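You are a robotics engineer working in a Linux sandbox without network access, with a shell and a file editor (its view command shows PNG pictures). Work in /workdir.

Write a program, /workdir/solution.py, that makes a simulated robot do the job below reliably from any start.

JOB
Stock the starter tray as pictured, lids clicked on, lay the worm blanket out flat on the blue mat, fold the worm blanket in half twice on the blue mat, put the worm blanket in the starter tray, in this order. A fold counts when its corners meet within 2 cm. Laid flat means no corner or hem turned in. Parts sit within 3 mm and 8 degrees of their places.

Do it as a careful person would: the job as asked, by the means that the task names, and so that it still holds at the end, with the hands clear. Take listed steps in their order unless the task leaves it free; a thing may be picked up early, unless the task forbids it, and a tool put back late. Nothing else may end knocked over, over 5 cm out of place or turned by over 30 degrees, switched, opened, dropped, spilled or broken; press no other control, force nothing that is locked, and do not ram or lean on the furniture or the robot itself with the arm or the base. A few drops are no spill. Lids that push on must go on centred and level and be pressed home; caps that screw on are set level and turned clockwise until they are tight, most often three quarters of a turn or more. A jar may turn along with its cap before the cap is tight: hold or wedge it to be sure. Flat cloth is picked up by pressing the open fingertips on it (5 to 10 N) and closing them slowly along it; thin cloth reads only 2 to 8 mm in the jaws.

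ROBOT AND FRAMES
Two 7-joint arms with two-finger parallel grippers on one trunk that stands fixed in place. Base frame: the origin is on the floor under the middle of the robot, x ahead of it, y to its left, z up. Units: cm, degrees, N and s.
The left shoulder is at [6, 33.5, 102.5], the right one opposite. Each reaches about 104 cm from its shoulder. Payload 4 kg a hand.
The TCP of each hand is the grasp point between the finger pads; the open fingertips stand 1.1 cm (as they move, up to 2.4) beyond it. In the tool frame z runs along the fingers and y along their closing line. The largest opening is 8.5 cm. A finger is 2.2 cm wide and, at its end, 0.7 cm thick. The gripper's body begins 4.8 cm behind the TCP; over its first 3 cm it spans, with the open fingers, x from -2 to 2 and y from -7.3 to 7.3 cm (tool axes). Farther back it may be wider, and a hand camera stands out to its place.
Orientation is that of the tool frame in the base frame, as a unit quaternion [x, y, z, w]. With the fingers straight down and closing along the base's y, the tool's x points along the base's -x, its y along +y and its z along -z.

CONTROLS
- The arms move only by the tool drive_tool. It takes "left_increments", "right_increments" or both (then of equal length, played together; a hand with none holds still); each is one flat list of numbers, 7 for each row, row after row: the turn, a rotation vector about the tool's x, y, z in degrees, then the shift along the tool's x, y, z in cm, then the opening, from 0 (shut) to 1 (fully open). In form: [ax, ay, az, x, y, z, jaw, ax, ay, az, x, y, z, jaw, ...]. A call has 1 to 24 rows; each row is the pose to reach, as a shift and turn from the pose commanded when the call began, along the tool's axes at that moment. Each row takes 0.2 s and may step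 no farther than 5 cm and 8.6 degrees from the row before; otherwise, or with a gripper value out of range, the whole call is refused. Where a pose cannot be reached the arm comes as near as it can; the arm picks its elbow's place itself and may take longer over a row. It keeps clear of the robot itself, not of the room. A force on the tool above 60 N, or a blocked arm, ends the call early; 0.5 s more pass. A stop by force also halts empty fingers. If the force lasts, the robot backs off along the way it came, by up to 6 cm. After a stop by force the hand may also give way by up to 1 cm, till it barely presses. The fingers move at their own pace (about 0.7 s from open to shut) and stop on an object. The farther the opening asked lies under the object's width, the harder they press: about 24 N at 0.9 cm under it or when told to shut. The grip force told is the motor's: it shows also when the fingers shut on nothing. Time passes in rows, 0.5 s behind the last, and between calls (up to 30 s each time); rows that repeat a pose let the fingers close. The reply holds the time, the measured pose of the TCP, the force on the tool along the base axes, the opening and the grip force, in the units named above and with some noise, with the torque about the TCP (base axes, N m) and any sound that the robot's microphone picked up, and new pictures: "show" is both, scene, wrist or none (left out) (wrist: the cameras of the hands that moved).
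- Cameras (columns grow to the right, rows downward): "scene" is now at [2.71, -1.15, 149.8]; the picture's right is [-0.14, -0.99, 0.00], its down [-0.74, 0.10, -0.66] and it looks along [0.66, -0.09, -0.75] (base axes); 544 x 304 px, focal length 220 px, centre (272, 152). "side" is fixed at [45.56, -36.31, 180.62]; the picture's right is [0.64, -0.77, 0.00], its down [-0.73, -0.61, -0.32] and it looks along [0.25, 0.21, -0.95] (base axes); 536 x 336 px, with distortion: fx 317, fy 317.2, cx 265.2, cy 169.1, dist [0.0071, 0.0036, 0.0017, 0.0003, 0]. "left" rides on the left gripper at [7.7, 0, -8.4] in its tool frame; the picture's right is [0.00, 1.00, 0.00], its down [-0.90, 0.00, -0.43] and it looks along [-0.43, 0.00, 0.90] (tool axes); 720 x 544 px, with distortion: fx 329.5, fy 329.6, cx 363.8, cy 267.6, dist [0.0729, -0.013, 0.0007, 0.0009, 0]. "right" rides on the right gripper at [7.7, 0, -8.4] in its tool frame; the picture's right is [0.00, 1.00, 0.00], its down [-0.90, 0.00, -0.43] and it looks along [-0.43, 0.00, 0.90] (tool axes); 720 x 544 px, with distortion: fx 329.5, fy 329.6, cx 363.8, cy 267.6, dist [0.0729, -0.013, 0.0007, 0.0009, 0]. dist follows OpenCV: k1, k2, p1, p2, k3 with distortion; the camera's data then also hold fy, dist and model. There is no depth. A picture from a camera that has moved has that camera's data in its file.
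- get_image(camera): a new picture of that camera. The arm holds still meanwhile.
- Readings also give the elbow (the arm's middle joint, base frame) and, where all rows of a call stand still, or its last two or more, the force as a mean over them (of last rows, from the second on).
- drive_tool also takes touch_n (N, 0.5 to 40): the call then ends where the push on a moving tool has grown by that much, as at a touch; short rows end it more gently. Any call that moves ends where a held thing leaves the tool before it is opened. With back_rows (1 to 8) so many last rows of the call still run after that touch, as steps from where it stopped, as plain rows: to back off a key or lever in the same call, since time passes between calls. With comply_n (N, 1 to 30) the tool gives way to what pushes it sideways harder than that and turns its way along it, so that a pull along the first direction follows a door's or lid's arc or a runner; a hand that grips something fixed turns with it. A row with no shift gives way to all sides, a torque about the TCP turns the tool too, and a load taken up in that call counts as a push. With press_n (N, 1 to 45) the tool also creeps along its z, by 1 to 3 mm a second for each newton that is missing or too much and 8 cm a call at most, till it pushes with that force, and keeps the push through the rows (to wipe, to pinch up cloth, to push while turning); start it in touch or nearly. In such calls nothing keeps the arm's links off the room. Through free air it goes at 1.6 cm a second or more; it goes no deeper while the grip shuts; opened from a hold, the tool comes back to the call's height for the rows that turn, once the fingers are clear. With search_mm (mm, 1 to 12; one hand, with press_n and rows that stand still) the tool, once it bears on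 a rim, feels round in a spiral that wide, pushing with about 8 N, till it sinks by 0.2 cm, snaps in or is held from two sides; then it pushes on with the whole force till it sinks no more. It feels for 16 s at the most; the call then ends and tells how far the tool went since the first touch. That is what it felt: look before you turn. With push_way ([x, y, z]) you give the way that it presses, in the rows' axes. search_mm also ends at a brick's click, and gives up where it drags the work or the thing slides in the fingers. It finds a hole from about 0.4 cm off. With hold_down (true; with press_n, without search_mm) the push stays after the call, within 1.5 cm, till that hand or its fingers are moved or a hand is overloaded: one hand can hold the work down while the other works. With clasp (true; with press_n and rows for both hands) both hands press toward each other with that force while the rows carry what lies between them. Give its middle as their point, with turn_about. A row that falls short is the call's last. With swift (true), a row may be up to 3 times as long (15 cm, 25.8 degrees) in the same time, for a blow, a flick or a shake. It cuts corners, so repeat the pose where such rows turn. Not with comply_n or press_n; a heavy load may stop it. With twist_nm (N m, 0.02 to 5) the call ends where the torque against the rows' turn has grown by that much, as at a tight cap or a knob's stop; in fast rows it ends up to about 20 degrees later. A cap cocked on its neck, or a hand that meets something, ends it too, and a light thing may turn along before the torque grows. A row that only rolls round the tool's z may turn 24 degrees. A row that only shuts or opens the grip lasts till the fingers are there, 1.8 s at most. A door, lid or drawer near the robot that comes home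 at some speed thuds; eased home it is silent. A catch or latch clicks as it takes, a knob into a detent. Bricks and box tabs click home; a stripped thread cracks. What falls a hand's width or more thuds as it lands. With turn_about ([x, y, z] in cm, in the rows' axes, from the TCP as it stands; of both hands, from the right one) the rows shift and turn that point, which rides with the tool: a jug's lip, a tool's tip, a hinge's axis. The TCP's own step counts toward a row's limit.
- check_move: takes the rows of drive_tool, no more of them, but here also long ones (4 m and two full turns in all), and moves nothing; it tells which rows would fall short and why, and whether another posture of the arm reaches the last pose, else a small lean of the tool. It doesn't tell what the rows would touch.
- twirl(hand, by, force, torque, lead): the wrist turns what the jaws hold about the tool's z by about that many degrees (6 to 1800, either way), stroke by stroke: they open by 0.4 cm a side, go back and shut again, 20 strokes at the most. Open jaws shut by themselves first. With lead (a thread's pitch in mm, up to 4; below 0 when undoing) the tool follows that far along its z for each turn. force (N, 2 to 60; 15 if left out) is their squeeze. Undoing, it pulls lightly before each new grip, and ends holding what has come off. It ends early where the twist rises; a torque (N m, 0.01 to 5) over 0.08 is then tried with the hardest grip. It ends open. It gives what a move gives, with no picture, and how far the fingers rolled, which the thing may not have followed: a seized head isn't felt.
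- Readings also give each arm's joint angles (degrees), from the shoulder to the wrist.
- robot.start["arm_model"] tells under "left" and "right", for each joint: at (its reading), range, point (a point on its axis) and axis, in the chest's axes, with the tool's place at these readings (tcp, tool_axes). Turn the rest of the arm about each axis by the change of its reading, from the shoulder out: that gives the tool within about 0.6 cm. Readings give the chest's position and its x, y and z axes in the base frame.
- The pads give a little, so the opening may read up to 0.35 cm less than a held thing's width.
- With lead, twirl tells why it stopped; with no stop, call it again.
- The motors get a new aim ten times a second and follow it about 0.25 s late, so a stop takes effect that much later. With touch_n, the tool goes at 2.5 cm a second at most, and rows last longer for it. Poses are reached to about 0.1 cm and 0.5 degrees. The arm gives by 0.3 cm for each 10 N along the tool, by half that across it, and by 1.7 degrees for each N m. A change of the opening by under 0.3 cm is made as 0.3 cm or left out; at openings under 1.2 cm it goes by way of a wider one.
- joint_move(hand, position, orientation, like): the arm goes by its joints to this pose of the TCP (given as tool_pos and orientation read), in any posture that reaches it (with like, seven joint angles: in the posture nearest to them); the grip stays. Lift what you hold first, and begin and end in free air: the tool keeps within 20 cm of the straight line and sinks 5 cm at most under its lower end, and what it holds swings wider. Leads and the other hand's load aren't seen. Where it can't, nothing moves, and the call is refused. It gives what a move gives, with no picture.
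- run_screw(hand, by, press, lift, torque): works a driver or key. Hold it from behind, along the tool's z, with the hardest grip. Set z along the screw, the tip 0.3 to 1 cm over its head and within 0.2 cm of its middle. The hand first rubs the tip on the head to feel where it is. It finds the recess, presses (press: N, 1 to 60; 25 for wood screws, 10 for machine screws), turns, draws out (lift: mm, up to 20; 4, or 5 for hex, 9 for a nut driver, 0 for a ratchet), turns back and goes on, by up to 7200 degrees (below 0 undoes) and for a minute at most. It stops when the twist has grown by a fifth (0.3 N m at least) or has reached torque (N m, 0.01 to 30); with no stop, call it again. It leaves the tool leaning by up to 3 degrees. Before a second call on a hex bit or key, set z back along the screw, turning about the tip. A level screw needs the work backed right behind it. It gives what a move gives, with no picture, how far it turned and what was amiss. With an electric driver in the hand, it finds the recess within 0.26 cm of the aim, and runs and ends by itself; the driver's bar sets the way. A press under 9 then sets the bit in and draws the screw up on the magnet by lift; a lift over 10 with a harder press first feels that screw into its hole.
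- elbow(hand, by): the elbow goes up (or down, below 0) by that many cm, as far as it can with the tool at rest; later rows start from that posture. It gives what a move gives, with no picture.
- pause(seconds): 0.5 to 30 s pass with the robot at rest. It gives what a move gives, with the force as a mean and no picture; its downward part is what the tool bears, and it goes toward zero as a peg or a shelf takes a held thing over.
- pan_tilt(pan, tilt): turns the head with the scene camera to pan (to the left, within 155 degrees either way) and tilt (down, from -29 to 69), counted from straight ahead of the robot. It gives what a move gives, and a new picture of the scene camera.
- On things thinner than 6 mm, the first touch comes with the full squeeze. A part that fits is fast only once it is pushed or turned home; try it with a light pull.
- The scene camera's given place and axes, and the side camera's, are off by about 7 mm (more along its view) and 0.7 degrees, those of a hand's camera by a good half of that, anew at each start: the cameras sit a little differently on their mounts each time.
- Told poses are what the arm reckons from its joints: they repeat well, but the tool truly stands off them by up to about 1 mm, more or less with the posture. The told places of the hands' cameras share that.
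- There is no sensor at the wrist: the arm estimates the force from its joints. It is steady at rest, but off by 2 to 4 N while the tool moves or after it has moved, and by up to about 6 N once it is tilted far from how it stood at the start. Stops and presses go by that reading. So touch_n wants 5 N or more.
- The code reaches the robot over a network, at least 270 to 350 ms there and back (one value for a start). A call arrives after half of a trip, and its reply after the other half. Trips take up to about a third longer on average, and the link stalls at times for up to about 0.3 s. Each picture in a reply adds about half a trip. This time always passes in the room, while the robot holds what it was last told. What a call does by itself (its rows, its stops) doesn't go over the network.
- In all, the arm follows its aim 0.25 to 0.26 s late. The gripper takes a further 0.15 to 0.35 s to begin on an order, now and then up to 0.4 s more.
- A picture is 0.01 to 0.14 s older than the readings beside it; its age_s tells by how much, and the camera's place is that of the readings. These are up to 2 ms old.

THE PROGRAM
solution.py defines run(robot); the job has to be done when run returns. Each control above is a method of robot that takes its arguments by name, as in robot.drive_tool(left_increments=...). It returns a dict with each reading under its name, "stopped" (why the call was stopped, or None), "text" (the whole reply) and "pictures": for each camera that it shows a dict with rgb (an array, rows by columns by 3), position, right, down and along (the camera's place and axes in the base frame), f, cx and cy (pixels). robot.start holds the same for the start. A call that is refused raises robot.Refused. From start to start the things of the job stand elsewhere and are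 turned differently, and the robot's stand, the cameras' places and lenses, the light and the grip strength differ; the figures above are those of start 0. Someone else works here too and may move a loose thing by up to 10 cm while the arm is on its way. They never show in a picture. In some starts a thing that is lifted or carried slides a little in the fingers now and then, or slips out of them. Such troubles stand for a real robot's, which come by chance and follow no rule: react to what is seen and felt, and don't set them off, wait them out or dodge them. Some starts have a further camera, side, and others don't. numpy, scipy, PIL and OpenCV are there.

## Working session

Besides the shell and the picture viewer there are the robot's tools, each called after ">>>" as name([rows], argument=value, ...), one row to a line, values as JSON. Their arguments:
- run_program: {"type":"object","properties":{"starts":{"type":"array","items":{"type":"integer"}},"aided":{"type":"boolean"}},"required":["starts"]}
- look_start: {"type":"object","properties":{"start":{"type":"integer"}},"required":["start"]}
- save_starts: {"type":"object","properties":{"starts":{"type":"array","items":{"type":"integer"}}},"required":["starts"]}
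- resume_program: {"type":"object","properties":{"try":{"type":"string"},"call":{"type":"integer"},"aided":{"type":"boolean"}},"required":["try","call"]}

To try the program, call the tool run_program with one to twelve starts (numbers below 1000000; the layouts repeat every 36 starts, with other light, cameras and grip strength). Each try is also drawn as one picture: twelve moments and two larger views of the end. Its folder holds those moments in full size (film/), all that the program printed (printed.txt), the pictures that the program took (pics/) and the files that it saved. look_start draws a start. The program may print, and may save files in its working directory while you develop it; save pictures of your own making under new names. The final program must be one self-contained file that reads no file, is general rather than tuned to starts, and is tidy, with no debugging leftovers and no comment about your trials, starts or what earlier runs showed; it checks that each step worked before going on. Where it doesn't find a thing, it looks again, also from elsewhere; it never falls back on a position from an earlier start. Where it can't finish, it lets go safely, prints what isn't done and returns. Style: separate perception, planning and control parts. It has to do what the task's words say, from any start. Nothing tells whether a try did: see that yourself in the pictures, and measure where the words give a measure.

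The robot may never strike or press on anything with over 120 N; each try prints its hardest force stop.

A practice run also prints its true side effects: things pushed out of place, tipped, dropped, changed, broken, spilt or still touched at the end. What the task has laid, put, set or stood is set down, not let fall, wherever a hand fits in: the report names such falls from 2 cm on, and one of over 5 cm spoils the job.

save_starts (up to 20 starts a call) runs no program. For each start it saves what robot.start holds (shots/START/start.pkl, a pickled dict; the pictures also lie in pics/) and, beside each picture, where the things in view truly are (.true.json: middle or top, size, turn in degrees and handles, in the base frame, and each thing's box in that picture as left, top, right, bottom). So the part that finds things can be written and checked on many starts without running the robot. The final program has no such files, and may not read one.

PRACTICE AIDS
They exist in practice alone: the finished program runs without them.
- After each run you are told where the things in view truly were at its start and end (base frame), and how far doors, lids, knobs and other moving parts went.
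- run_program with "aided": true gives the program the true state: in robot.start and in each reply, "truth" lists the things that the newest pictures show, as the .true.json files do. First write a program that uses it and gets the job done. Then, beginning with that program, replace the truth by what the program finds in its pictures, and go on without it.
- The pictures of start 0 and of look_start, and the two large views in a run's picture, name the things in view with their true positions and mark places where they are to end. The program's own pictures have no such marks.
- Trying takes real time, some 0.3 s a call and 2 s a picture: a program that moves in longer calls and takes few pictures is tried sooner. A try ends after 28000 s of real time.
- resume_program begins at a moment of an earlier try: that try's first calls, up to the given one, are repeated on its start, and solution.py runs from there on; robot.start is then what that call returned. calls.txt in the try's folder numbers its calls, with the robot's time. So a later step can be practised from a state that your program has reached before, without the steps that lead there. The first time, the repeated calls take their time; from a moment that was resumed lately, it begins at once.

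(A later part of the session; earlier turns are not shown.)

```bash
cd /workdir; cat src/70_blanket.py
```

```text
# ======================================================================== the job: the blanket

FLAT, HALVED, QUARTERED = (SHORT, LONG), (SHORT, 18.4), (13.3, 18.4)    # depth and width of the blanket
HOVER = 4.0             # height of the toes for a close look


class ClothHands:
    """Looking at the blanket, taking it and laying it down."""

    MAT_AREA = (45, 100, -25, 45)
    SURVEYS = {"left": (((63, 11, 109), 0, 15), ((56, 11, 116), 0, 25)),
               "right": (((62, 3, 106), 20, 20), ((56, 0, 114), 20, 28))}

    def __init__(self, arms, stocker):
        self.arms = arms
        self.stocker = stocker
        self.mat = None
        self.misses = []

    @property
    def finder(self):
        return BlanketFinder(self.mat, self.stocker.rings)

    @property
    def site(self):
        stocker = self.stocker
        return Site(self.mat, posts(stocker.rings, stocker.table) + stocker.seated_parts(), self.misses)

    def view_from(self, hand, tcp, yaw, pitch):
        self.arms.go(hand, tcp, hand_axes(yaw, pitch), FULL_OPEN)
        return self.arms.look(hand)

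    def find_mat(self):
        """Find the mat with the right camera, and by its border the seat of the left one."""
        views = {}
        for hand in reversed(HANDS):
            self.arms.rest(OTHER[hand])
            views[hand] = [self.view_from(hand, *spot) for spot in self.SURVEYS[hand]]
        for view in views["right"] + views["left"]:
            mat = find_mat(view, self.stocker.table + MAT_THICK, self.MAT_AREA)
            seated = mat and seat_on_mat(mat, views["right"], views["left"])
            if seated:
                self.mat, self.arms.mount["left"] = seated
                return
        raise Trouble("the blue mat was not found")

    def survey(self):
        """The outline on the mat, or None."""
        for spot in self.SURVEYS["left"]:
            outline = self.finder.outline(self.view_from("left", *spot))
            if outline:
                return outline
        return None

    def survey_bay(self):
        """The outline in the tray, or None."""
        self.arms.rest("left")
        middle, along, inward = tray_frame(self.stocker.rings)
        over = xyz(middle + 16 * inward - 7 * along, self.mat.z + 26)
        return self.finder.packet(self.view_from("right", over, 0, 15))

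    def approach(self, pinches):
        return {hand: [pinch.pose(self.mat.z + up) for up in (14, HOVER)] for hand, pinch in pinches.items()}

    def aim(self, pinches):
        """Hover over the places and correct each by a close look. Returns the pictures."""
        arms, views = self.arms, {}
        arms.move(self.approach(pinches))
        for hand, pinch in pinches.items():
            if dist(arms.tcp(hand), pinch.pose(self.mat.z + HOVER)[0]) > 2:
                self.missed(pinch, "a place on the blanket is out of reach")
            if pinch.kind != "middle":
                views[hand] = arms.look(hand, close=True)
                find = self.finder.tip if pinch.kind == "tip" else self.finder.edge
                place = find(views[hand], pinch.place, pinch.inward)
                if place is None:
                    self.missed(pinch, "the blanket is not where it was seen")
                pinch.place = place
        return views

    def missed(self, pinch, why):
        self.misses.append(pinch.place)
        raise Trouble(why)

    def touch_down(self, pinches, force):
        self.arms.move({hand: [pinch.pose(self.mat.z + up) for up in (2.5, 0.7)] for hand, pinch in pinches.items()},
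                       step=1.2, touch_n=10)
        self.arms.press_down(pinches, force, 4)

    def close_on(self, pinches):
        self.touch_down(pinches, 6)
        self.arms.slide({hand: pinch.shift * pinch.inward for hand, pinch in pinches.items()}, 6, jaw=0,
                        least_rows=8, hold=1)
        self.arms.rise(pinches, 0.9, hold=3)
        for hand, pinch in pinches.items():
            if not self.holds(hand):
                self.missed(pinch, "the fingers did not catch the blanket")
        self.misses.clear()

    def take(self, pinches):
        self.aim(pinches)
        self.close_on(pinches)

    def holds(self, hand):
        return self.arms.jaw[hand] < 1 and self.arms.width(hand) > 0.08

    def check_held(self, hands):
        if not all(self.holds(hand) for hand in hands):
            raise Trouble("the blanket slipped out of the fingers")

    def let_go(self, hands, away=(0, 0)):
        self.arms.shift({hand: xyz(away, 0.6) for hand in hands}, jaw=3.8, least_rows=5, hold=1)
        self.arms.rise(hands, 11, step=2.5)

    def held_bar(self):
        return Bar.between({hand: self.arms.toe(hand) for hand in HANDS})

    def held_yaws(self):
        return {hand: self.arms.yaw(hand) - self.held_bar().angle for hand in HANDS}

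    def tauten(self, middle, longest):
        """Lift the blanket to middle and move the hands apart till it is taut between them."""
        held, yaws = self.held_bar(), self.held_yaws()
        slack = Bar(middle, self.mat.angle + 90, min(held.span, longest - 3))
        self.arms.move(bar_paths([held, slack], yaws, (LEAN, LEAN)), step=3, hold=2)
        apart = {hand: xyz(SIDE[hand] * way(slack.angle), 0) for hand in HANDS}
        if self.arms.shift({hand: (longest - slack.span) / 2 * apart[hand] for hand in HANDS}, step=0.35, touch_n=6):
            self.arms.shift({hand: -0.3 * apart[hand] for hand in HANDS})
        self.check_held(HANDS)

    def lay(self, laying):
        yaws = self.held_yaws()
        lifting = [self.held_bar()] + laying.lifting + laying.lowering[:1]
        self.arms.move(bar_paths(lifting, yaws, laying.pitches), step=1.35 * laying.step, hold=4)
        self.check_held(HANDS)
        self.arms.move(bar_paths(laying.lowering, yaws, laying.pitches), step=laying.step)

    def bring_low(self, hands):
        """Bring what hangs in these hands down over the mat, each hand on its own side."""
        arms, z = self.arms, self.mat.z
        places = {hand: self.mat.at(-8, 10 * SIDE[hand] - 1) for hand in hands}
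        high = max(z + 10, *(arms.toe(hand)[2] for hand in hands))
        arms.move({hand: [toe_pose(hand, xyz(place, up), -SIDE[hand] * 45, 25) for up in (high, z + 2.5)]
                   for hand, place in places.items()}, step=3.5)

    def back_off(self):
        """After trouble: lay down what still hangs in the fingers, and take the hands away."""
        arms = self.arms
        for hand in HANDS:
            if not self.holds(hand) or arms.toe(hand)[2] < self.mat.z + 4:
                arms.grip([hand], max(arms.jaw[hand], 3.8), least_rows=3)
        holding = [hand for hand in HANDS if self.holds(hand)]
        for hand in HANDS:
            if hand not in holding:
                arms.go(hand, xyz(arms.tcp(hand), max(arms.tcp(hand)[2], self.mat.z + 15)), step=3)
                arms.rest(hand)
        if holding:
            self.bring_low(holding)
            self.let_go(holding)
            arms.rest(*holding)


class Folder(ClothHands):
    """Lays the blanket out, folds it and packs it."""

    STEPS = ("laying the blanket out flat", "the first fold", "the second fold", "putting the blanket in the tray")

    def __init__(self, arms, stocker):
        super().__init__(arms, stocker)
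        self.done = 0           # steps that hold so far
        self.rounds = 0         # of laying out, in all

    # ---- laying out

    def show_tail(self, hand):
        """Let the blanket hang from one hand and trail over the mat.

        Returns its lowest point, and about how far that is from the fingers along the cloth.
        """
        arms, free = self.arms, OTHER[hand]
        arms.rest(free)
        for height in (28, 14):
            lifting, drawing = plan_strip(hand, self.mat, height)
            arms.move({hand: [(arms.tcp(hand) + 12 * UP, None, None)] + lifting}, step=4, hold=2)
            self.check_held([hand])
            arms.move({hand: drawing}, step=2.5)
            strip = self.finder.outline(arms.look(free))
            if strip:
                tail = strip.outermost(self.mat.angle + 90 * SIDE[free])
                trail = SIDE[hand] * (arms.toe(hand)[1] - tail.place[1])
                if trail > 14:
                    return tail, height + trail - 7
        raise Trouble("the blanket's lowest point was not found")

    def take_tail(self, hand):
        """Take the lowest point of what hangs from the other hand. Returns how far the two holds are apart."""
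        def step():
            tail, length = self.show_tail(OTHER[hand])
            pinch = plan_tail_pinch(hand, tail, self.site)
            if pinch is None:
                raise Trouble("the blanket's lowest point lies too near other things")
            self.take({hand: pinch})
            return length

        def recover():
            self.let_go([hand])
            self.check_held([OTHER[hand]])

        return attempt(step, 3, recover)

    def take_diagonal(self, pinch):
        """Pass the blanket from hand to hand by its lowest point, till the two hold opposite corners."""
        hand = pinch.hand
        self.arms.rest(OTHER[hand])
        self.take({hand: pinch})
        for needed in (42, 40, 38, 36):
            if self.take_tail(OTHER[hand]) > needed:
                return
            self.bring_low(HANDS)
            self.let_go([hand])
            hand = OTHER[hand]
        raise Trouble("two opposite corners were not found")

    def open_up(self, pinch):
        """Hang the blanket by its diagonal and lay it down doubled, which shows the other two corners."""
        if pinch is None:
            raise Trouble("the blanket lies where the fingers cannot take it")
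        self.take_diagonal(pinch)
        self.tauten(xyz(self.mat.at(-6, -3), self.mat.z + 22), 41)
        if self.held_bar().span < LONG - 1:
            return self.spread(-1)
        self.lay(plan_doubling(self.mat, self.held_bar()))
        self.let_go(["left"])
        outline = self.survey()
        peak = outline and plan_peak_pinch(outline, self.arms.toe("right")[:2], self.site)
        if not peak:
            return self.let_go(["right"])
        self.take({"left": peak})
        return self.spread(1)

    def spread(self, body):
        self.tauten(xyz(self.mat.at(-2, -1), self.mat.z + 18), LONG - 1.5)
        self.lay(plan_spreading(self.mat, self.held_bar(), body))
        self.let_go(HANDS)

    def wipe(self, corners):
        """Stroke two corners outward with the shut fingertips."""
        places = {hand: corner.place + 2.6 * corner.inward for hand, corner in corners.items()}
        self.arms.move({hand: [toe_pose(hand, xyz(place, self.mat.z + up), radial(hand, place), jaw=0)
                               for up in (14, 3, 1.2)] for hand, place in places.items()})
        self.arms.press_down(HANDS, 5, 4)
        self.arms.slide({hand: -1.6 * corner.inward for hand, corner in corners.items()}, 4, step=0.4)
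        self.arms.rise(HANDS, 11, step=2.5)

    def lies_as(self, sheet, size, slack):
        return sheet.misfit(*size) < slack and abs(sheet.angle) < 15 and self.mat.margin(sheet.places).min() > 0

    def lay_flat(self):
        spreads = wipes = 0
        while self.rounds < 30:
            self.rounds += 1
            self.arms.rest("right")
            outline = self.survey()
            if outline is None:
                self.open_up(self.pinch_in_tray())
                continue
            sheet = Sheet(outline)
            if self.lies_as(sheet, FLAT, 1.1 + 0.1 * (spreads + wipes)):
                return
            if spreads and wipes < 2 and self.lies_as(sheet, FLAT, 2.6):
                wipes += 1
                self.wipe(plan_wipe(sheet))
                continue
            hems = (hem for hem in plan_hems(outline, self.site)[:4] if self.arms.can_move(self.approach(hem[0])))
            hem = next(hems, None) if spreads < 4 else None
            if hem:
                spreads, wipes = spreads + 1, 0
                self.take(hem[0])
                self.spread(hem[1])
            else:
                spreads = wipes = 0
                self.open_up(plan_first_pinch(outline, self.site))
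        raise Trouble("the blanket would not lie flat")

    def pinch_in_tray(self):
        outline = self.survey_bay()
        if outline is None:
            raise Trouble("the blanket was not found")
        return self.site.best(middle_pinches("right", outline))[0]

    # ---- folding and packing

    def expect(self, size, slack):
        """The blanket as the steps so far should have left it; otherwise they have to be done again."""
        self.arms.rest("right")
        outline = self.survey()
        if outline is None or not self.lies_as(Sheet(outline), size, slack):
            self.done = 0
            raise Trouble("the blanket does not lie as it should")
        return Sheet(outline)

    def fold_across(self):
        """Lift the blanket by its middle line, so that the halves hang together, and lay it down."""
        pinches = plan_first_fold(self.expect(FLAT, 2.0))
        self.arms.go("left", xyz(self.mat.at(0.5, 4.5), self.mat.z + 28), hand_axes(0, 28))
        self.take(pinches)
        laying = plan_first_laying(self.mat, self.held_bar())
        self.lay(laying)
        self.let_go(HANDS, -1.2 * laying.back)

    def bare_lower_hem(self, pinch):
        """Push the upper hem back, so that the fingers can stand on both layers. Returns the pinch for that."""
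        arms, hand = self.arms, pinch.hand
        self.touch_down({hand: pinch}, 5)
        arms.slide({hand: 1.7 * pinch.inward}, 4, step=0.35)
        lower = self.finder.edge(arms.look(hand, close=True), pinch.place, pinch.inward)
        lower = pinch.place if lower is None else lower
        overhang = (lower - pinch.place) @ pinch.inward
        arms.slide({hand: np.clip(overhang, 0.3, 1.5) * pinch.inward}, 4, step=0.35)
        pinch = replace(pinch, place=lower, depth=0.55, opening=3.8)
        arms.move({hand: [(arms.tcp(hand) + 2 * UP, None, None), pinch.pose(self.mat.z + 2.8)]}, step=1.2)
        return pinch

    def fold_again(self):
        """The same for the folded blanket, the other way across."""
        pinches = plan_second_fold(self.expect(HALVED, 1.3))
        hem = pinches["left"]
        breadth = self.finder.breadth(self.aim(pinches)["left"], hem.place, hem.inward)
        pinches["left"] = self.bare_lower_hem(hem)
        self.close_on(pinches)
        self.arms.rise(HANDS, 1.3, hold=1)
        if self.finder.breadth(self.arms.look("left", close=True), hem.place, hem.inward) > breadth - 2.2:
            self.arms.rise(HANDS, -1.3)
            raise Trouble("the lower layer was not caught")
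        laying = plan_second_laying(self.mat, self.held_bar())
        self.lay(laying)
        self.let_go(HANDS, -1.2 * laying.back)

    def pack(self):
        self.arms.rest("left")
        self.stocker.follow_tray()
        self.take(plan_packet_pinches(self.expect(QUARTERED, 1.3)))
        laying = plan_packing(self.stocker.rings, self.held_bar())
        self.lay(laying)
        self.let_go(HANDS, -1.2 * laying.back)
        outline = self.survey_bay()
        if outline is None or Sheet(outline).misfit(*QUARTERED) > 2.2:
            self.done = 0
            raise Trouble("the blanket does not lie well in the tray")

    def work(self):
        def remaining_steps():
            for step in (self.lay_flat, self.fold_across, self.fold_again, self.pack)[self.done:]:
                step()
                self.done += 1

        attempt(self.find_mat, 2)
        attempt(remaining_steps, 14, lambda: attempt(self.back_off, 3))
```

```bash
cd /workdir; cat src/45_plan_cloth.py; cat src/30_cloth.py
```

```text
# ======================================================================== planning: the blanket

TOE = np.array([-1.1, 0, TIP])      # the edge of the leaning fingertips that touches first, in tool axes
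LEAN = 20                           # of the fingers, wherever the reach allows it


def toe_axes(hand, toe, yaw, pitch, roll=0, level=True):
    """The tool axes nearest to yaw, pitch and roll that keep the toe in easy reach, and how far off they are.

    Roll points the fingers away from the robot. A level hand turns rather than rolls, so that both
    fingertips meet the mat; any other rolls rather than turns, so that what it holds is not twisted.
    """
    outward = wrap(radial(hand, toe) - yaw)
    give, tips = grid(np.arange(70), np.arange(66 - pitch)).reshape(-1, 2).T
    turns, rolls = max(abs(outward) - 100, 0) + give * level, give * (not level)
    angles = np.stack([yaw + np.sign(outward) * turns, np.sign(outward) * (roll + rolls), -pitch - tips], axis=-1)
    axes = Rotation.from_euler("ZXY", angles, degrees=True).as_matrix() * [1, -1, -1]
    beyond = dist(toe - axes @ (TOE + WRIST_BACK * UP), SHOULDER[hand]) - EASY_REACH
    strain = np.sqrt(turns ** 2 + rolls ** 2 + 1.5 * tips ** 2) + 50 * np.maximum(beyond, 0)
    return axes[strain.argmin()], strain.min()


def toe_pose(hand, toe, yaw, pitch=LEAN, jaw=None, roll=0, level=True):
    axes = toe_axes(hand, toe, yaw, pitch, roll, level)[0]
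    return toe - axes @ [TOE[0], 0, tip_length(jaw or 0)], axes, jaw


@dataclass
class Pinch:
    """The open fingertips are pressed on the blanket and closed, so that it rises between them."""
    hand: str
    kind: str               # what lies at place: "tip", "edge", or "middle" of the blanket
    place: np.ndarray
    inward: np.ndarray
    depth: float            # of the toe, from place along inward
    yaw: float
    pitch: float
    opening: float
    shift: float = -0.15    # of the hand along inward while the fingers close
    roll: float = 0.0
    aside: float = 0.0      # of the toe, to the left of inward

    @property
    def toe(self):
        return self.place + self.depth * self.inward + self.aside * square(self.inward)

    def pose(self, z):
        return toe_pose(self.hand, xyz(self.toe, z), self.yaw, self.pitch, self.opening, self.roll)


@dataclass
class Site:
    """Where the fingers may go down."""
    mat: Mat
    obstacles: list
    misses: list            # places where a pinch has failed

    def cost(self, pinch):
        """How awkward a pinch is; infinite where it would come near other things."""
        ahead, left = self.mat.local(pinch.toe)
        if abs(ahead + 1.2) > self.mat.half[0] or left > self.mat.half[1] + 0.5:
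            return np.inf
        if clearance(*pinch.pose(self.mat.z), self.obstacles) < 0.2:
            return np.inf
        strain = toe_axes(pinch.hand, xyz(pinch.toe, self.mat.z), pinch.yaw, pinch.pitch)[1]
        return (strain / 25) ** 2 + 8 * sum(dist(pinch.place, place) < 2.5 for place in self.misses)

    def best(self, options):
        """Of (pinch, cost of its own) options the best pinch, or None, and its whole cost."""
        costs = [self.cost(pinch) + cost for pinch, cost in options]
        return (options[np.argmin(costs)][0], min(costs)) if np.isfinite(costs).any() else (None, np.inf)


def corner_pinches(hand, corner, clean=False):
    """The two ways to take a corner: leaning into it, and out of it.

    At a clean corner the fingers stand beside the edges and push them up. Elsewhere they stand on the
    blanket, which takes only the top layer.
    """
    yaw, where = heading(corner.inward), (hand, "tip", corner.place, corner.inward)
    if clean:
        return [Pinch(*where, 0.4, yaw, 0, 5.4, shift=1.3), Pinch(*where, 1.9, yaw + 180, LEAN, 4.4)]
    return [Pinch(*where, 2.8, yaw, LEAN, 3.8), Pinch(*where, 3.2, yaw + 180, LEAN, 3.8)]


def middle_pinches(hand, outline):
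    """Options for taking the blanket anywhere, the farther inside the better."""
    return [(Pinch(hand, "middle", place, way(yaw), 0, yaw, LEAN, 5.0), 30 - min(depth, 4))
            for place, depth in outline.inside() for yaw in [radial(hand, place)]]


def plan_first_pinch(outline, site):
    """For a heap: what sticks out far and looks most like a corner."""
    reach = dist(outline.points, outline.centre).max()
    options = [(pinch, min(corner.flaw, 8) + 12 * (1 - dist(corner.place, outline.centre) / reach))
               for corner in outline.corners() for hand in HANDS for pinch in corner_pinches(hand, corner)]
    return site.best(options + middle_pinches("right", outline))[0]


def plan_tail_pinch(hand, tail, site):
    return site.best([(pinch, 0) for pinch in corner_pinches(hand, tail)])[0]


def plan_peak_pinch(outline, toe, site):
    """For the left hand: the corner of the doubled blanket that lies a long hem away from the one held at toe."""
    return site.best([(pinch, min(corner.flaw, 8) + abs(dist(corner.place, toe) - LONG + 2.5))
                      for corner in outline.corners()
                      if LONG - 7 < dist(corner.place, toe) < LONG + 1 and corner.place[0] > toe[0] + 10
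                      for pinch in corner_pinches("left", corner, corner.flaw < 3)])[0]


def plan_hems(outline, site):
    """Long hems that lie open to view, the most promising first, each as (pinches, body).

    body is 1 if the blanket lies to the left of the way from the right hand to the left one, else -1.
    """
    hems = []
    for a, b in permutations([corner for corner in outline.corners() if corner.flaw < 8], 2):
        seen, bulge = dist(a.place, b.place), outline.bulge(a, b)
        if not LONG - 6 < seen < LONG + 2 or bulge > 3.5:
            continue
        for left, right, body in ((b, a, 1), (a, b, -1)):
            best = {hand: site.best([(pinch, corner.flaw) for pinch in corner_pinches(hand, corner, corner.flaw < 5)])
                    for hand, corner in zip(HANDS, (left, right))}
            cost = sum(cost for _, cost in best.values()) + max(LONG - seen, 0) + bulge
            if abs(wrap(heading(left.place - right.place) - 70)) < 70 and cost < 25:
                hems.append((cost, {hand: pinch for hand, (pinch, _) in best.items()}, body))
    return [hem[1:] for hem in sorted(hems, key=lambda hem: hem[0])]


def plan_wipe(sheet):
    """The corners of the near or the far hem, whichever lies worse."""
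    def fault(pair):
        return pair[0].flaw + pair[1].flaw + 3 * max(LONG - dist(pair[0].place, pair[1].place), 0)

    return dict(zip(HANDS, max((sheet.near_left, sheet.near_right), (sheet.far_left, sheet.far_right), key=fault)))


def plan_first_fold(sheet):
    """Pinches at the middles of the long hems. The half that is laid under takes up a little more."""
    ahead = unit(sheet.far - sheet.near)
    far, near = (place + 0.4 * square(ahead) for place in (sheet.far, sheet.near))
    return {"left": Pinch("left", "edge", far, -ahead, 2.0, heading(ahead), 28, 4.0),
            "right": Pinch("right", "edge", near, ahead, 1.3, heading(ahead), 22, 4.0)}


def plan_second_fold(sheet):
    """Pinches at the middles of the open hems, on the left, and of the first crease."""
    across = unit(sheet.left - sheet.right)
    return {"left": Pinch("left", "edge", sheet.left, -across, 1.3, heading(-across), 28, 5.0),
            "right": Pinch("right", "edge", sheet.right, across, 1.3, heading(across), 28, 3.8)}


def plan_packet_pinches(sheet):
    """Pinches across the second crease, near its ends; the finger that stands on the packet stays put."""
    across = unit(sheet.near_left.place - sheet.near_right.place)
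    return {hand: Pinch(hand, "edge", corner.place - 3.0 * SIDE[hand] * across, -square(across), -0.1,
                        heading(-SIDE[hand] * across), 26, 4.2, shift=1.7, roll=9, aside=1.2 * SIDE[hand])
            for hand, corner in zip(HANDS, (sheet.near_left, sheet.near_right))}


def plan_strip(hand, mat, height):
    """Poses that hang the blanket from one hand, and those that draw its lowest point out over the mat."""
    def pose(left, up, yaw, pitch):
        return toe_pose(hand, xyz(mat.at(-9.5, SIDE[hand] * left - 4), mat.z + up), -SIDE[hand] * yaw, pitch)

    return [pose(-18, height + 19, 50, 40)], [pose(-16, height + 12, 50, 40), pose(3, height + 4, 70, 32),
                                              pose(22.5, height, 85, 25)]


@dataclass
class Bar:
    """The two toes with the blanket between them. The angle is that of the way from the right toe to the left."""
    middle: np.ndarray
    angle: float
    span: float

    @classmethod
    def between(cls, toes):
        across = (toes["left"] - toes["right"])[:2]
        return cls((toes["left"] + toes["right"]) / 2, heading(across), np.linalg.norm(across))

    def toe(self, hand):
        return self.middle + xyz(SIDE[hand] * self.span / 2 * way(self.angle), 0)

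    def toward(self, other, share):
        return Bar(self.middle + share * (other.middle - self.middle),
                   self.angle + share * wrap(other.angle - self.angle), self.span + share * (other.span - self.span))


def bar_paths(bars, yaws, pitches):
    """Poses that take both toes from the first bar through the others; the yaws count from the bar's angle."""
    steps = [a.toward(b, share) for a, b in zip(bars, bars[1:])
             for count in [int(max(dist(a.toe(hand), b.toe(hand)) for hand in HANDS) // 12) + 1]
             for share in np.arange(1, count + 1) / count]
    return {hand: [toe_pose(hand, bar.toe(hand), bar.angle + yaws[hand], pitch, level=False) for bar in steps]
            for hand, pitch in zip(HANDS, pitches)}


@dataclass
class Laying:
    """The blanket is lifted till it hangs free, then lowered while the hands draw it out."""
    lifting: list           # bars
    end: Bar                # on the surface, under the last place of the toes
    back: np.ndarray        # the way that the blanket trails
    course: tuple           # (way still to go, height) of the toes
    step: float
    pitches: tuple = (LEAN, LEAN)

    @property
    def lowering(self):
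        return [replace(self.end, middle=self.end.middle + xyz(ahead * self.back, up)) for ahead, up in self.course]


def plan_doubling(mat, held):
    """From the diagonal: lay the blanket down doubled, with the other two corners ahead."""
    return Laying([], Bar(xyz(mat.at(-15, -3.5), mat.z), mat.angle + 90, held.span), way(mat.angle),
                  ((25, 27), (25, 22), (5, 5), (0, 1.5)), 2.4)


def plan_spreading(mat, held, body):
    """From a long hem: lay the blanket out in the middle of the mat."""
    def bar(ahead, up):
        return Bar(xyz(mat.at(ahead - 2, 0), mat.z + up), mat.angle + 90, held.span)

    return Laying([bar(0, SHORT + 2.4)], bar(body * (SHORT / 2 - 1.2), 0), -body * way(mat.angle),
                  ((30.5, SHORT + 2.4), (30.5, SHORT - 2), (4, 3), (0, 0.6)), 2.4)


def plan_first_laying(mat, held):
    """From the middle line: lay the two halves down together, the crease on the right."""
    top = Bar(xyz(held.middle, mat.z + 18.8), held.angle, held.span + 0.2)
    return Laying([top], Bar(xyz(mat.at(-3.7, -12), mat.z), mat.angle, top.span), way(mat.angle + 90),
                  ((21.3, 18.8), (21.3, 17.2), (15.3, 14.1), (3, 2.2), (0, 0.9)), 1.8)


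def plan_second_laying(mat, held):
    """From the middle line of the folded blanket: lay it down with the new crease toward the robot."""
    top = Bar(xyz(held.middle, mat.z + 13.9), held.angle, held.span + 0.2)
    end = Bar(xyz(mat.at(-11.5, mat.local(held.middle)[1]), mat.z), mat.angle + 90, top.span)
    return Laying([top], end, way(mat.angle),
                  ((20.4, 13.9), (20.4, 12.3), (17.4, 10.9), (8.4, 8.9), (2.5, 2.2), (0, 0.9)), 1.5, (28, 28))


def plan_packing(rings, held):
    """Carry the packet over the tray's wall and lay it down in the middle of the big bay."""
    middle, along, inward = tray_frame(rings)
    floor = min(ring[2] for ring in rings.values())

    def bar(place, up):
        return Bar(xyz(place, floor + up), heading(inward), held.span + 0.2)

    lifting = [bar(held.middle[:2] + 4 * along, 16), bar(middle + 32 * inward - 4 * along, 16)]
    return Laying(lifting, bar(middle + 16.5 * inward - 4.6 * along, 0), along,
                  ((13.7, 16), (13.7, 12.1), (10.7, 10.7), (6.7, 8.7), (2.5, 2.2), (0, 1.0)), 1.5, (28, 18))

# ======================================================================== perception: mat and blanket

CELL = 0.1                  # of the charts, which show the table from straight above
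MAT_THICK = 0.2
LONG, SHORT = 37.2, 27.2    # the blanket's hems


@dataclass
class Mat:
    centre: np.ndarray
    half: np.ndarray        # half its depth and half its width
    angle: float
    z: float

    @property
    def axes(self):
        return np.array([way(self.angle), square(way(self.angle))])

    def at(self, ahead, left):
        return self.centre + np.array([ahead, left]) @ self.axes

    def local(self, p):
        """How far ahead of the middle and to the left of it p lies."""
        return (p[..., :2] - self.centre) @ self.axes.T

    def margin(self, p):
        """How far inside the mat's border p lies."""
        return (self.half - np.abs(self.local(p))).min(axis=-1)

    def border(self):
        """Points along the straight parts of the border, and the outward ways there."""
        runs = np.linspace(-0.88, 0.88, 30)
        sides = [(s, t, s, 0) for s in (1, -1) for t in runs] + [(t, s, 0, s) for s in (1, -1) for t in runs]
        sides = np.array(sides)
        return xyz(self.centre + (sides[:, :2] * self.half) @ self.axes, self.z), xyz(sides[:, 2:] @ self.axes, 0)


def chart_places(low, high):
    return grid(np.arange(low[0], high[0], CELL), np.arange(low[1], high[1], CELL))


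def patches(mask, places, thinnest=3):
    """Outlines of the patches of a chart, the largest first; thinnest is in cells."""
    mask = cv2.morphologyEx(mask.astype(np.uint8), cv2.MORPH_OPEN, np.ones((thinnest, thinnest)))
    contours = sorted(cv2.findContours(mask, cv2.RETR_EXTERNAL, cv2.CHAIN_APPROX_NONE)[0], key=cv2.contourArea)
    return [places[c[:, 0, 1], c[:, 0, 0]] for c in reversed(contours)]


def area(polygon):
    """Positive for a polygon that runs counterclockwise."""
    return cross2(polygon, np.roll(polygon, -1, axis=0)).sum() / 2


def find_mat(view, z, region):
    places = chart_places(region[::2], region[1::2])
    blue = view.sample(view.paint("blue"), view.project(xyz(places, z))) > 0.5
    large = [patch for patch in patches(blue, places) if abs(area(patch)) > 60]
    if not large:
        return None
    centre, size, angle = cv2.minAreaRect(np.concatenate(large).astype(np.float32))
    if min(size) < SHORT or max(size) < LONG:
        return None
    size = size if abs(wrap(angle, 180)) <= 45 else size[::-1]
    return Mat(np.array(centre), np.array(size) / 2, wrap(angle, 90), z)


def seat_on_mat(mat, seated, unseated):
    """From the mat's border as a seated camera and another one see it: the exact mat, and the other's seat."""
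    def unpack(x):
        for view in unseated:
            view.remount(x[:6])
        return Mat(x[6:8], x[8:10], x[10], mat.z)

    def marks_of(view, points, outward, span):
        uv = view.project(points)
        normals = unit(view.project(points + 0.1 * outward) - uv)
        pixels, strength = view.edges(uv, normals, span)
        inside, outside = (pixels + s * 3 * normals for s in (-1, 1))
        good = ((strength > 0.04) & (view.sample(view.paint("blue"), inside) > 0.5)
                & (view.sample(view.paint("white"), outside) > 0.5) & (view.sample(view.hsv[..., 2], outside) > 0.45))
        return view, good, pixels[good], normals[good]

    def residuals(x):
        points = unpack(x).border()[0]
        return np.concatenate([((view.project(points[good]) - pixels) * normals).sum(axis=-1)
                               for view, good, pixels, normals in marks] + [2 * x[:6]])

    x = np.r_[np.zeros(6), mat.centre, mat.half, mat.angle]
    for span in (12, 4):
        marks = [marks_of(view, *unpack(x).border(), span) for view in seated + unseated]
        fit = least_squares(residuals, x, loss="soft_l1", f_scale=0.5)
        x = fit.x
    if min(good.sum() for _, good, _, _ in marks) < 25 or np.median(np.abs(fit.fun)) > 0.6:
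        return None
    return unpack(x), x[:6]


def warmth(view, places, z):
    """How much redder than blue the picture is at these places; greenish things count as cold."""
    red, green, blue = np.moveaxis(view.sample(view.rgb, view.project(xyz(places, z))) + 0.01, -1, 0)
    return cv2.GaussianBlur(np.log(red / blue), (0, 0), 0.8) * (red > 0.98 * green)


class BlanketFinder:
    """Finds the blanket by its warm colour. The tray is of a like colour and is looked into apart."""

    def __init__(self, mat, rings):
        self.mat = mat
        self.rings = rings

    def chart(self, view, places):
        """At which of the places the blanket lies; the blue mat allows a lower threshold."""
        z = self.mat.z + 0.3
        foot = tray_corners(self.rings)
        rim = xyz(foot, z + TRAY_WALL) - view.place
        hidden = ConvexHull(np.concatenate([foot, (view.place + rim * (z - view.place[2]) / rim[:, 2:])[:, :2]]))
        clear = (places @ hidden.equations[:, :2].T + hidden.equations[:, 2] > 0.5).any(axis=-1)
        return clear & (warmth(view, places, z) > np.where(self.mat.margin(places) > 0.3, 0.14, 0.3))

    def outline(self, view):
        """The outline on and about the mat, or None."""
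        mat = self.mat
        places = chart_places(mat.centre - mat.half - (3, 12), mat.centre + mat.half + (3, 8))
        found = patches(self.chart(view, places), places)
        return Outline(found[0]) if found and abs(area(found[0])) > 40 else None

    def packet(self, view):
        """The outline in the tray's big bay, or None."""
        middle, along, inward = tray_frame(self.rings)
        places = middle + chart_places((-9.8, 4.0), (9.8, 28.8)) @ [along, inward]
        warm = np.clip(200 * warmth(view, places, self.mat.z + 0.8), 0, 255).astype(np.uint8)
        mask = cv2.threshold(warm, 0, 1, cv2.THRESH_OTSU)[1] > 0
        found = patches(binary_fill_holes(mask), places, 15)
        distinct = found and not mask.all() and np.median(warm[mask]) - np.median(warm[~mask]) > 45
        return Outline(found[0]) if distinct and abs(area(found[0])) > 60 else None

    def edge(self, view, place, inward):
        """Where the edge near place really is, looking along inward; None if there is none."""
        depths = np.arange(2.5, -2.5, -0.02)
        lines = place + grid(depths, np.linspace(-1, 1, 21)) @ [inward, square(inward)]
        end = int(np.median(self.chart(view, lines).argmin(axis=0)))
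        return place + depths[end] * inward if end else None

    def tip(self, view, place, inward):
        """The outermost point near place, or else the edge there; None if there is neither."""
        places = chart_places(place - 4, place + 4)
        for ring in patches(self.chart(view, places), places)[:1]:
            out = (place - ring) @ inward - 0.25 * np.abs(cross2(ring - place, inward))
            tip = ring[out > out.max() - 0.2].mean(axis=0) - 0.1 * inward
            if dist(tip, place) < 2.2:
                return tip
        return self.edge(view, place, inward)

    def breadth(self, view, place, inward):
        """From end to end along the edge at place, a little inside it."""
        runs = np.arange(-17, 17, CELL)
        lines = place + grid(np.arange(2.5, 4, CELL), runs) @ [inward, square(inward)]
        covered = runs[self.chart(view, lines).mean(axis=0) > 0.5]
        return np.ptp(covered) if len(covered) else 0.0


@dataclass
class Corner:
    place: np.ndarray
    inward: np.ndarray      # halfway between its two edges
    flaw: float             # 0 for a sharp right angle with straight edges
    index: int              # along the outline


class Outline:
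    """The blanket from above: points running counterclockwise, one CELL apart."""

    def __init__(self, contour):
        ring = cv2.approxPolyDP(contour.astype(np.float32), 0.9 * CELL, True)[:, 0].astype(float)
        ring = ring if area(ring) > 0 else ring[::-1]
        ring = np.concatenate([ring, ring[:1]])
        run = np.r_[0, np.cumsum(dist(ring[1:], ring[:-1]))]
        steps = np.arange(0, run[-1], CELL)
        self.points = np.stack([np.interp(steps, run, ring[:, k]) for k in (0, 1)], axis=-1)
        self.centre = self.points.mean(axis=0)

    def stretch(self, start, stop):
        """The points from one index to another, counterclockwise."""
        count = len(self.points)
        return self.points[np.arange(start, start + (stop - start) % count + 1) % count]

    def corner(self, index):
        place = self.points[index]
        edges, feet, wobble = [], [], 0
        for part in (self.stretch(index + 8, index + 55), self.stretch(index - 55, index - 8)):
            foot = part.mean(axis=0)
            edge = np.linalg.svd(part - foot, full_matrices=False)[2][0]
            edges.append(edge * np.sign(edge @ (foot - place)))
            feet.append(foot)
            wobble = max(wobble, np.abs(cross2(part - foot, edge)).max())
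        inward = unit(square(edges[0]) - square(edges[1]) + edges[0] + edges[1])
        blunt = max(cross2(edges[0], place - feet[0]), 0) + max(cross2(place - feet[1], edges[1]), 0)
        angle = (heading(edges[1]) - heading(edges[0])) % 360
        return Corner(place, inward, abs(angle - 90) / 15 + wobble / 0.25 + blunt / 0.3, index)

    def corners(self):
        """All that sticks out at less than 130 degrees, in order along the outline."""
        back, on = (np.roll(self.points, k, axis=0) - self.points for k in (25, -25))
        angles = np.degrees(np.arctan2(cross2(on, back), (on * back).sum(axis=-1))) % 360
        kept = []
        for index in np.argsort(angles):
            if angles[index] < 130 and all(dist(self.points[index], self.points[k]) > 3 for k in kept):
                kept.append(index)
        return [self.corner(index) for index in sorted(kept)]

    def outermost(self, angle):
        return self.corner((self.points @ way(angle)).argmax())

    def inside(self):
        """Places well inside the outline, and how deep each lies."""
        places = chart_places(self.points.min(axis=0), self.points.max(axis=0))[::20, ::20].reshape(-1, 2)
        depths = [cv2.pointPolygonTest(self.points.astype(np.float32), tuple(place), True) for place in places]
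        return [(place, depth) for place, depth in zip(places, depths) if depth > 1.5]

    def bulge(self, a, b):
        """How far the outline strays from the straight line between two corners."""
        return np.abs(cross2(self.stretch(a.index, b.index) - a.place, unit(b.place - a.place))).max()


class Sheet:
    """An outline taken as a rectangle that lies about square to the robot."""

    def __init__(self, outline):
        self.outline = outline
        self.angle = wrap(cv2.minAreaRect(outline.points.astype(np.float32))[2], 90)
        self.corners = [replace(outline.outermost(angle), inward=-way(angle))
                        for angle in self.angle + np.arange(45, 360, 90)]
        self.places = np.array([corner.place for corner in self.corners])
        self.far_left, self.near_left, self.near_right, self.far_right = self.corners
        self.left, self.near, self.right, self.far = (self.places + np.roll(self.places, -1, axis=0)) / 2

    def misfit(self, depth, width):
        """By how much it differs from a rectangle of that size."""
        sides = dist(self.places, np.roll(self.places, -1, axis=0)) - [depth, width, depth, width]
        skew = np.ptp(dist(self.places[:2], self.places[2:]))
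        bulges = [self.outline.bulge(self.corners[k - 1], self.corners[k]) for k in range(4)]
        return max(*np.abs(sides), skew / 2, *bulges)
```

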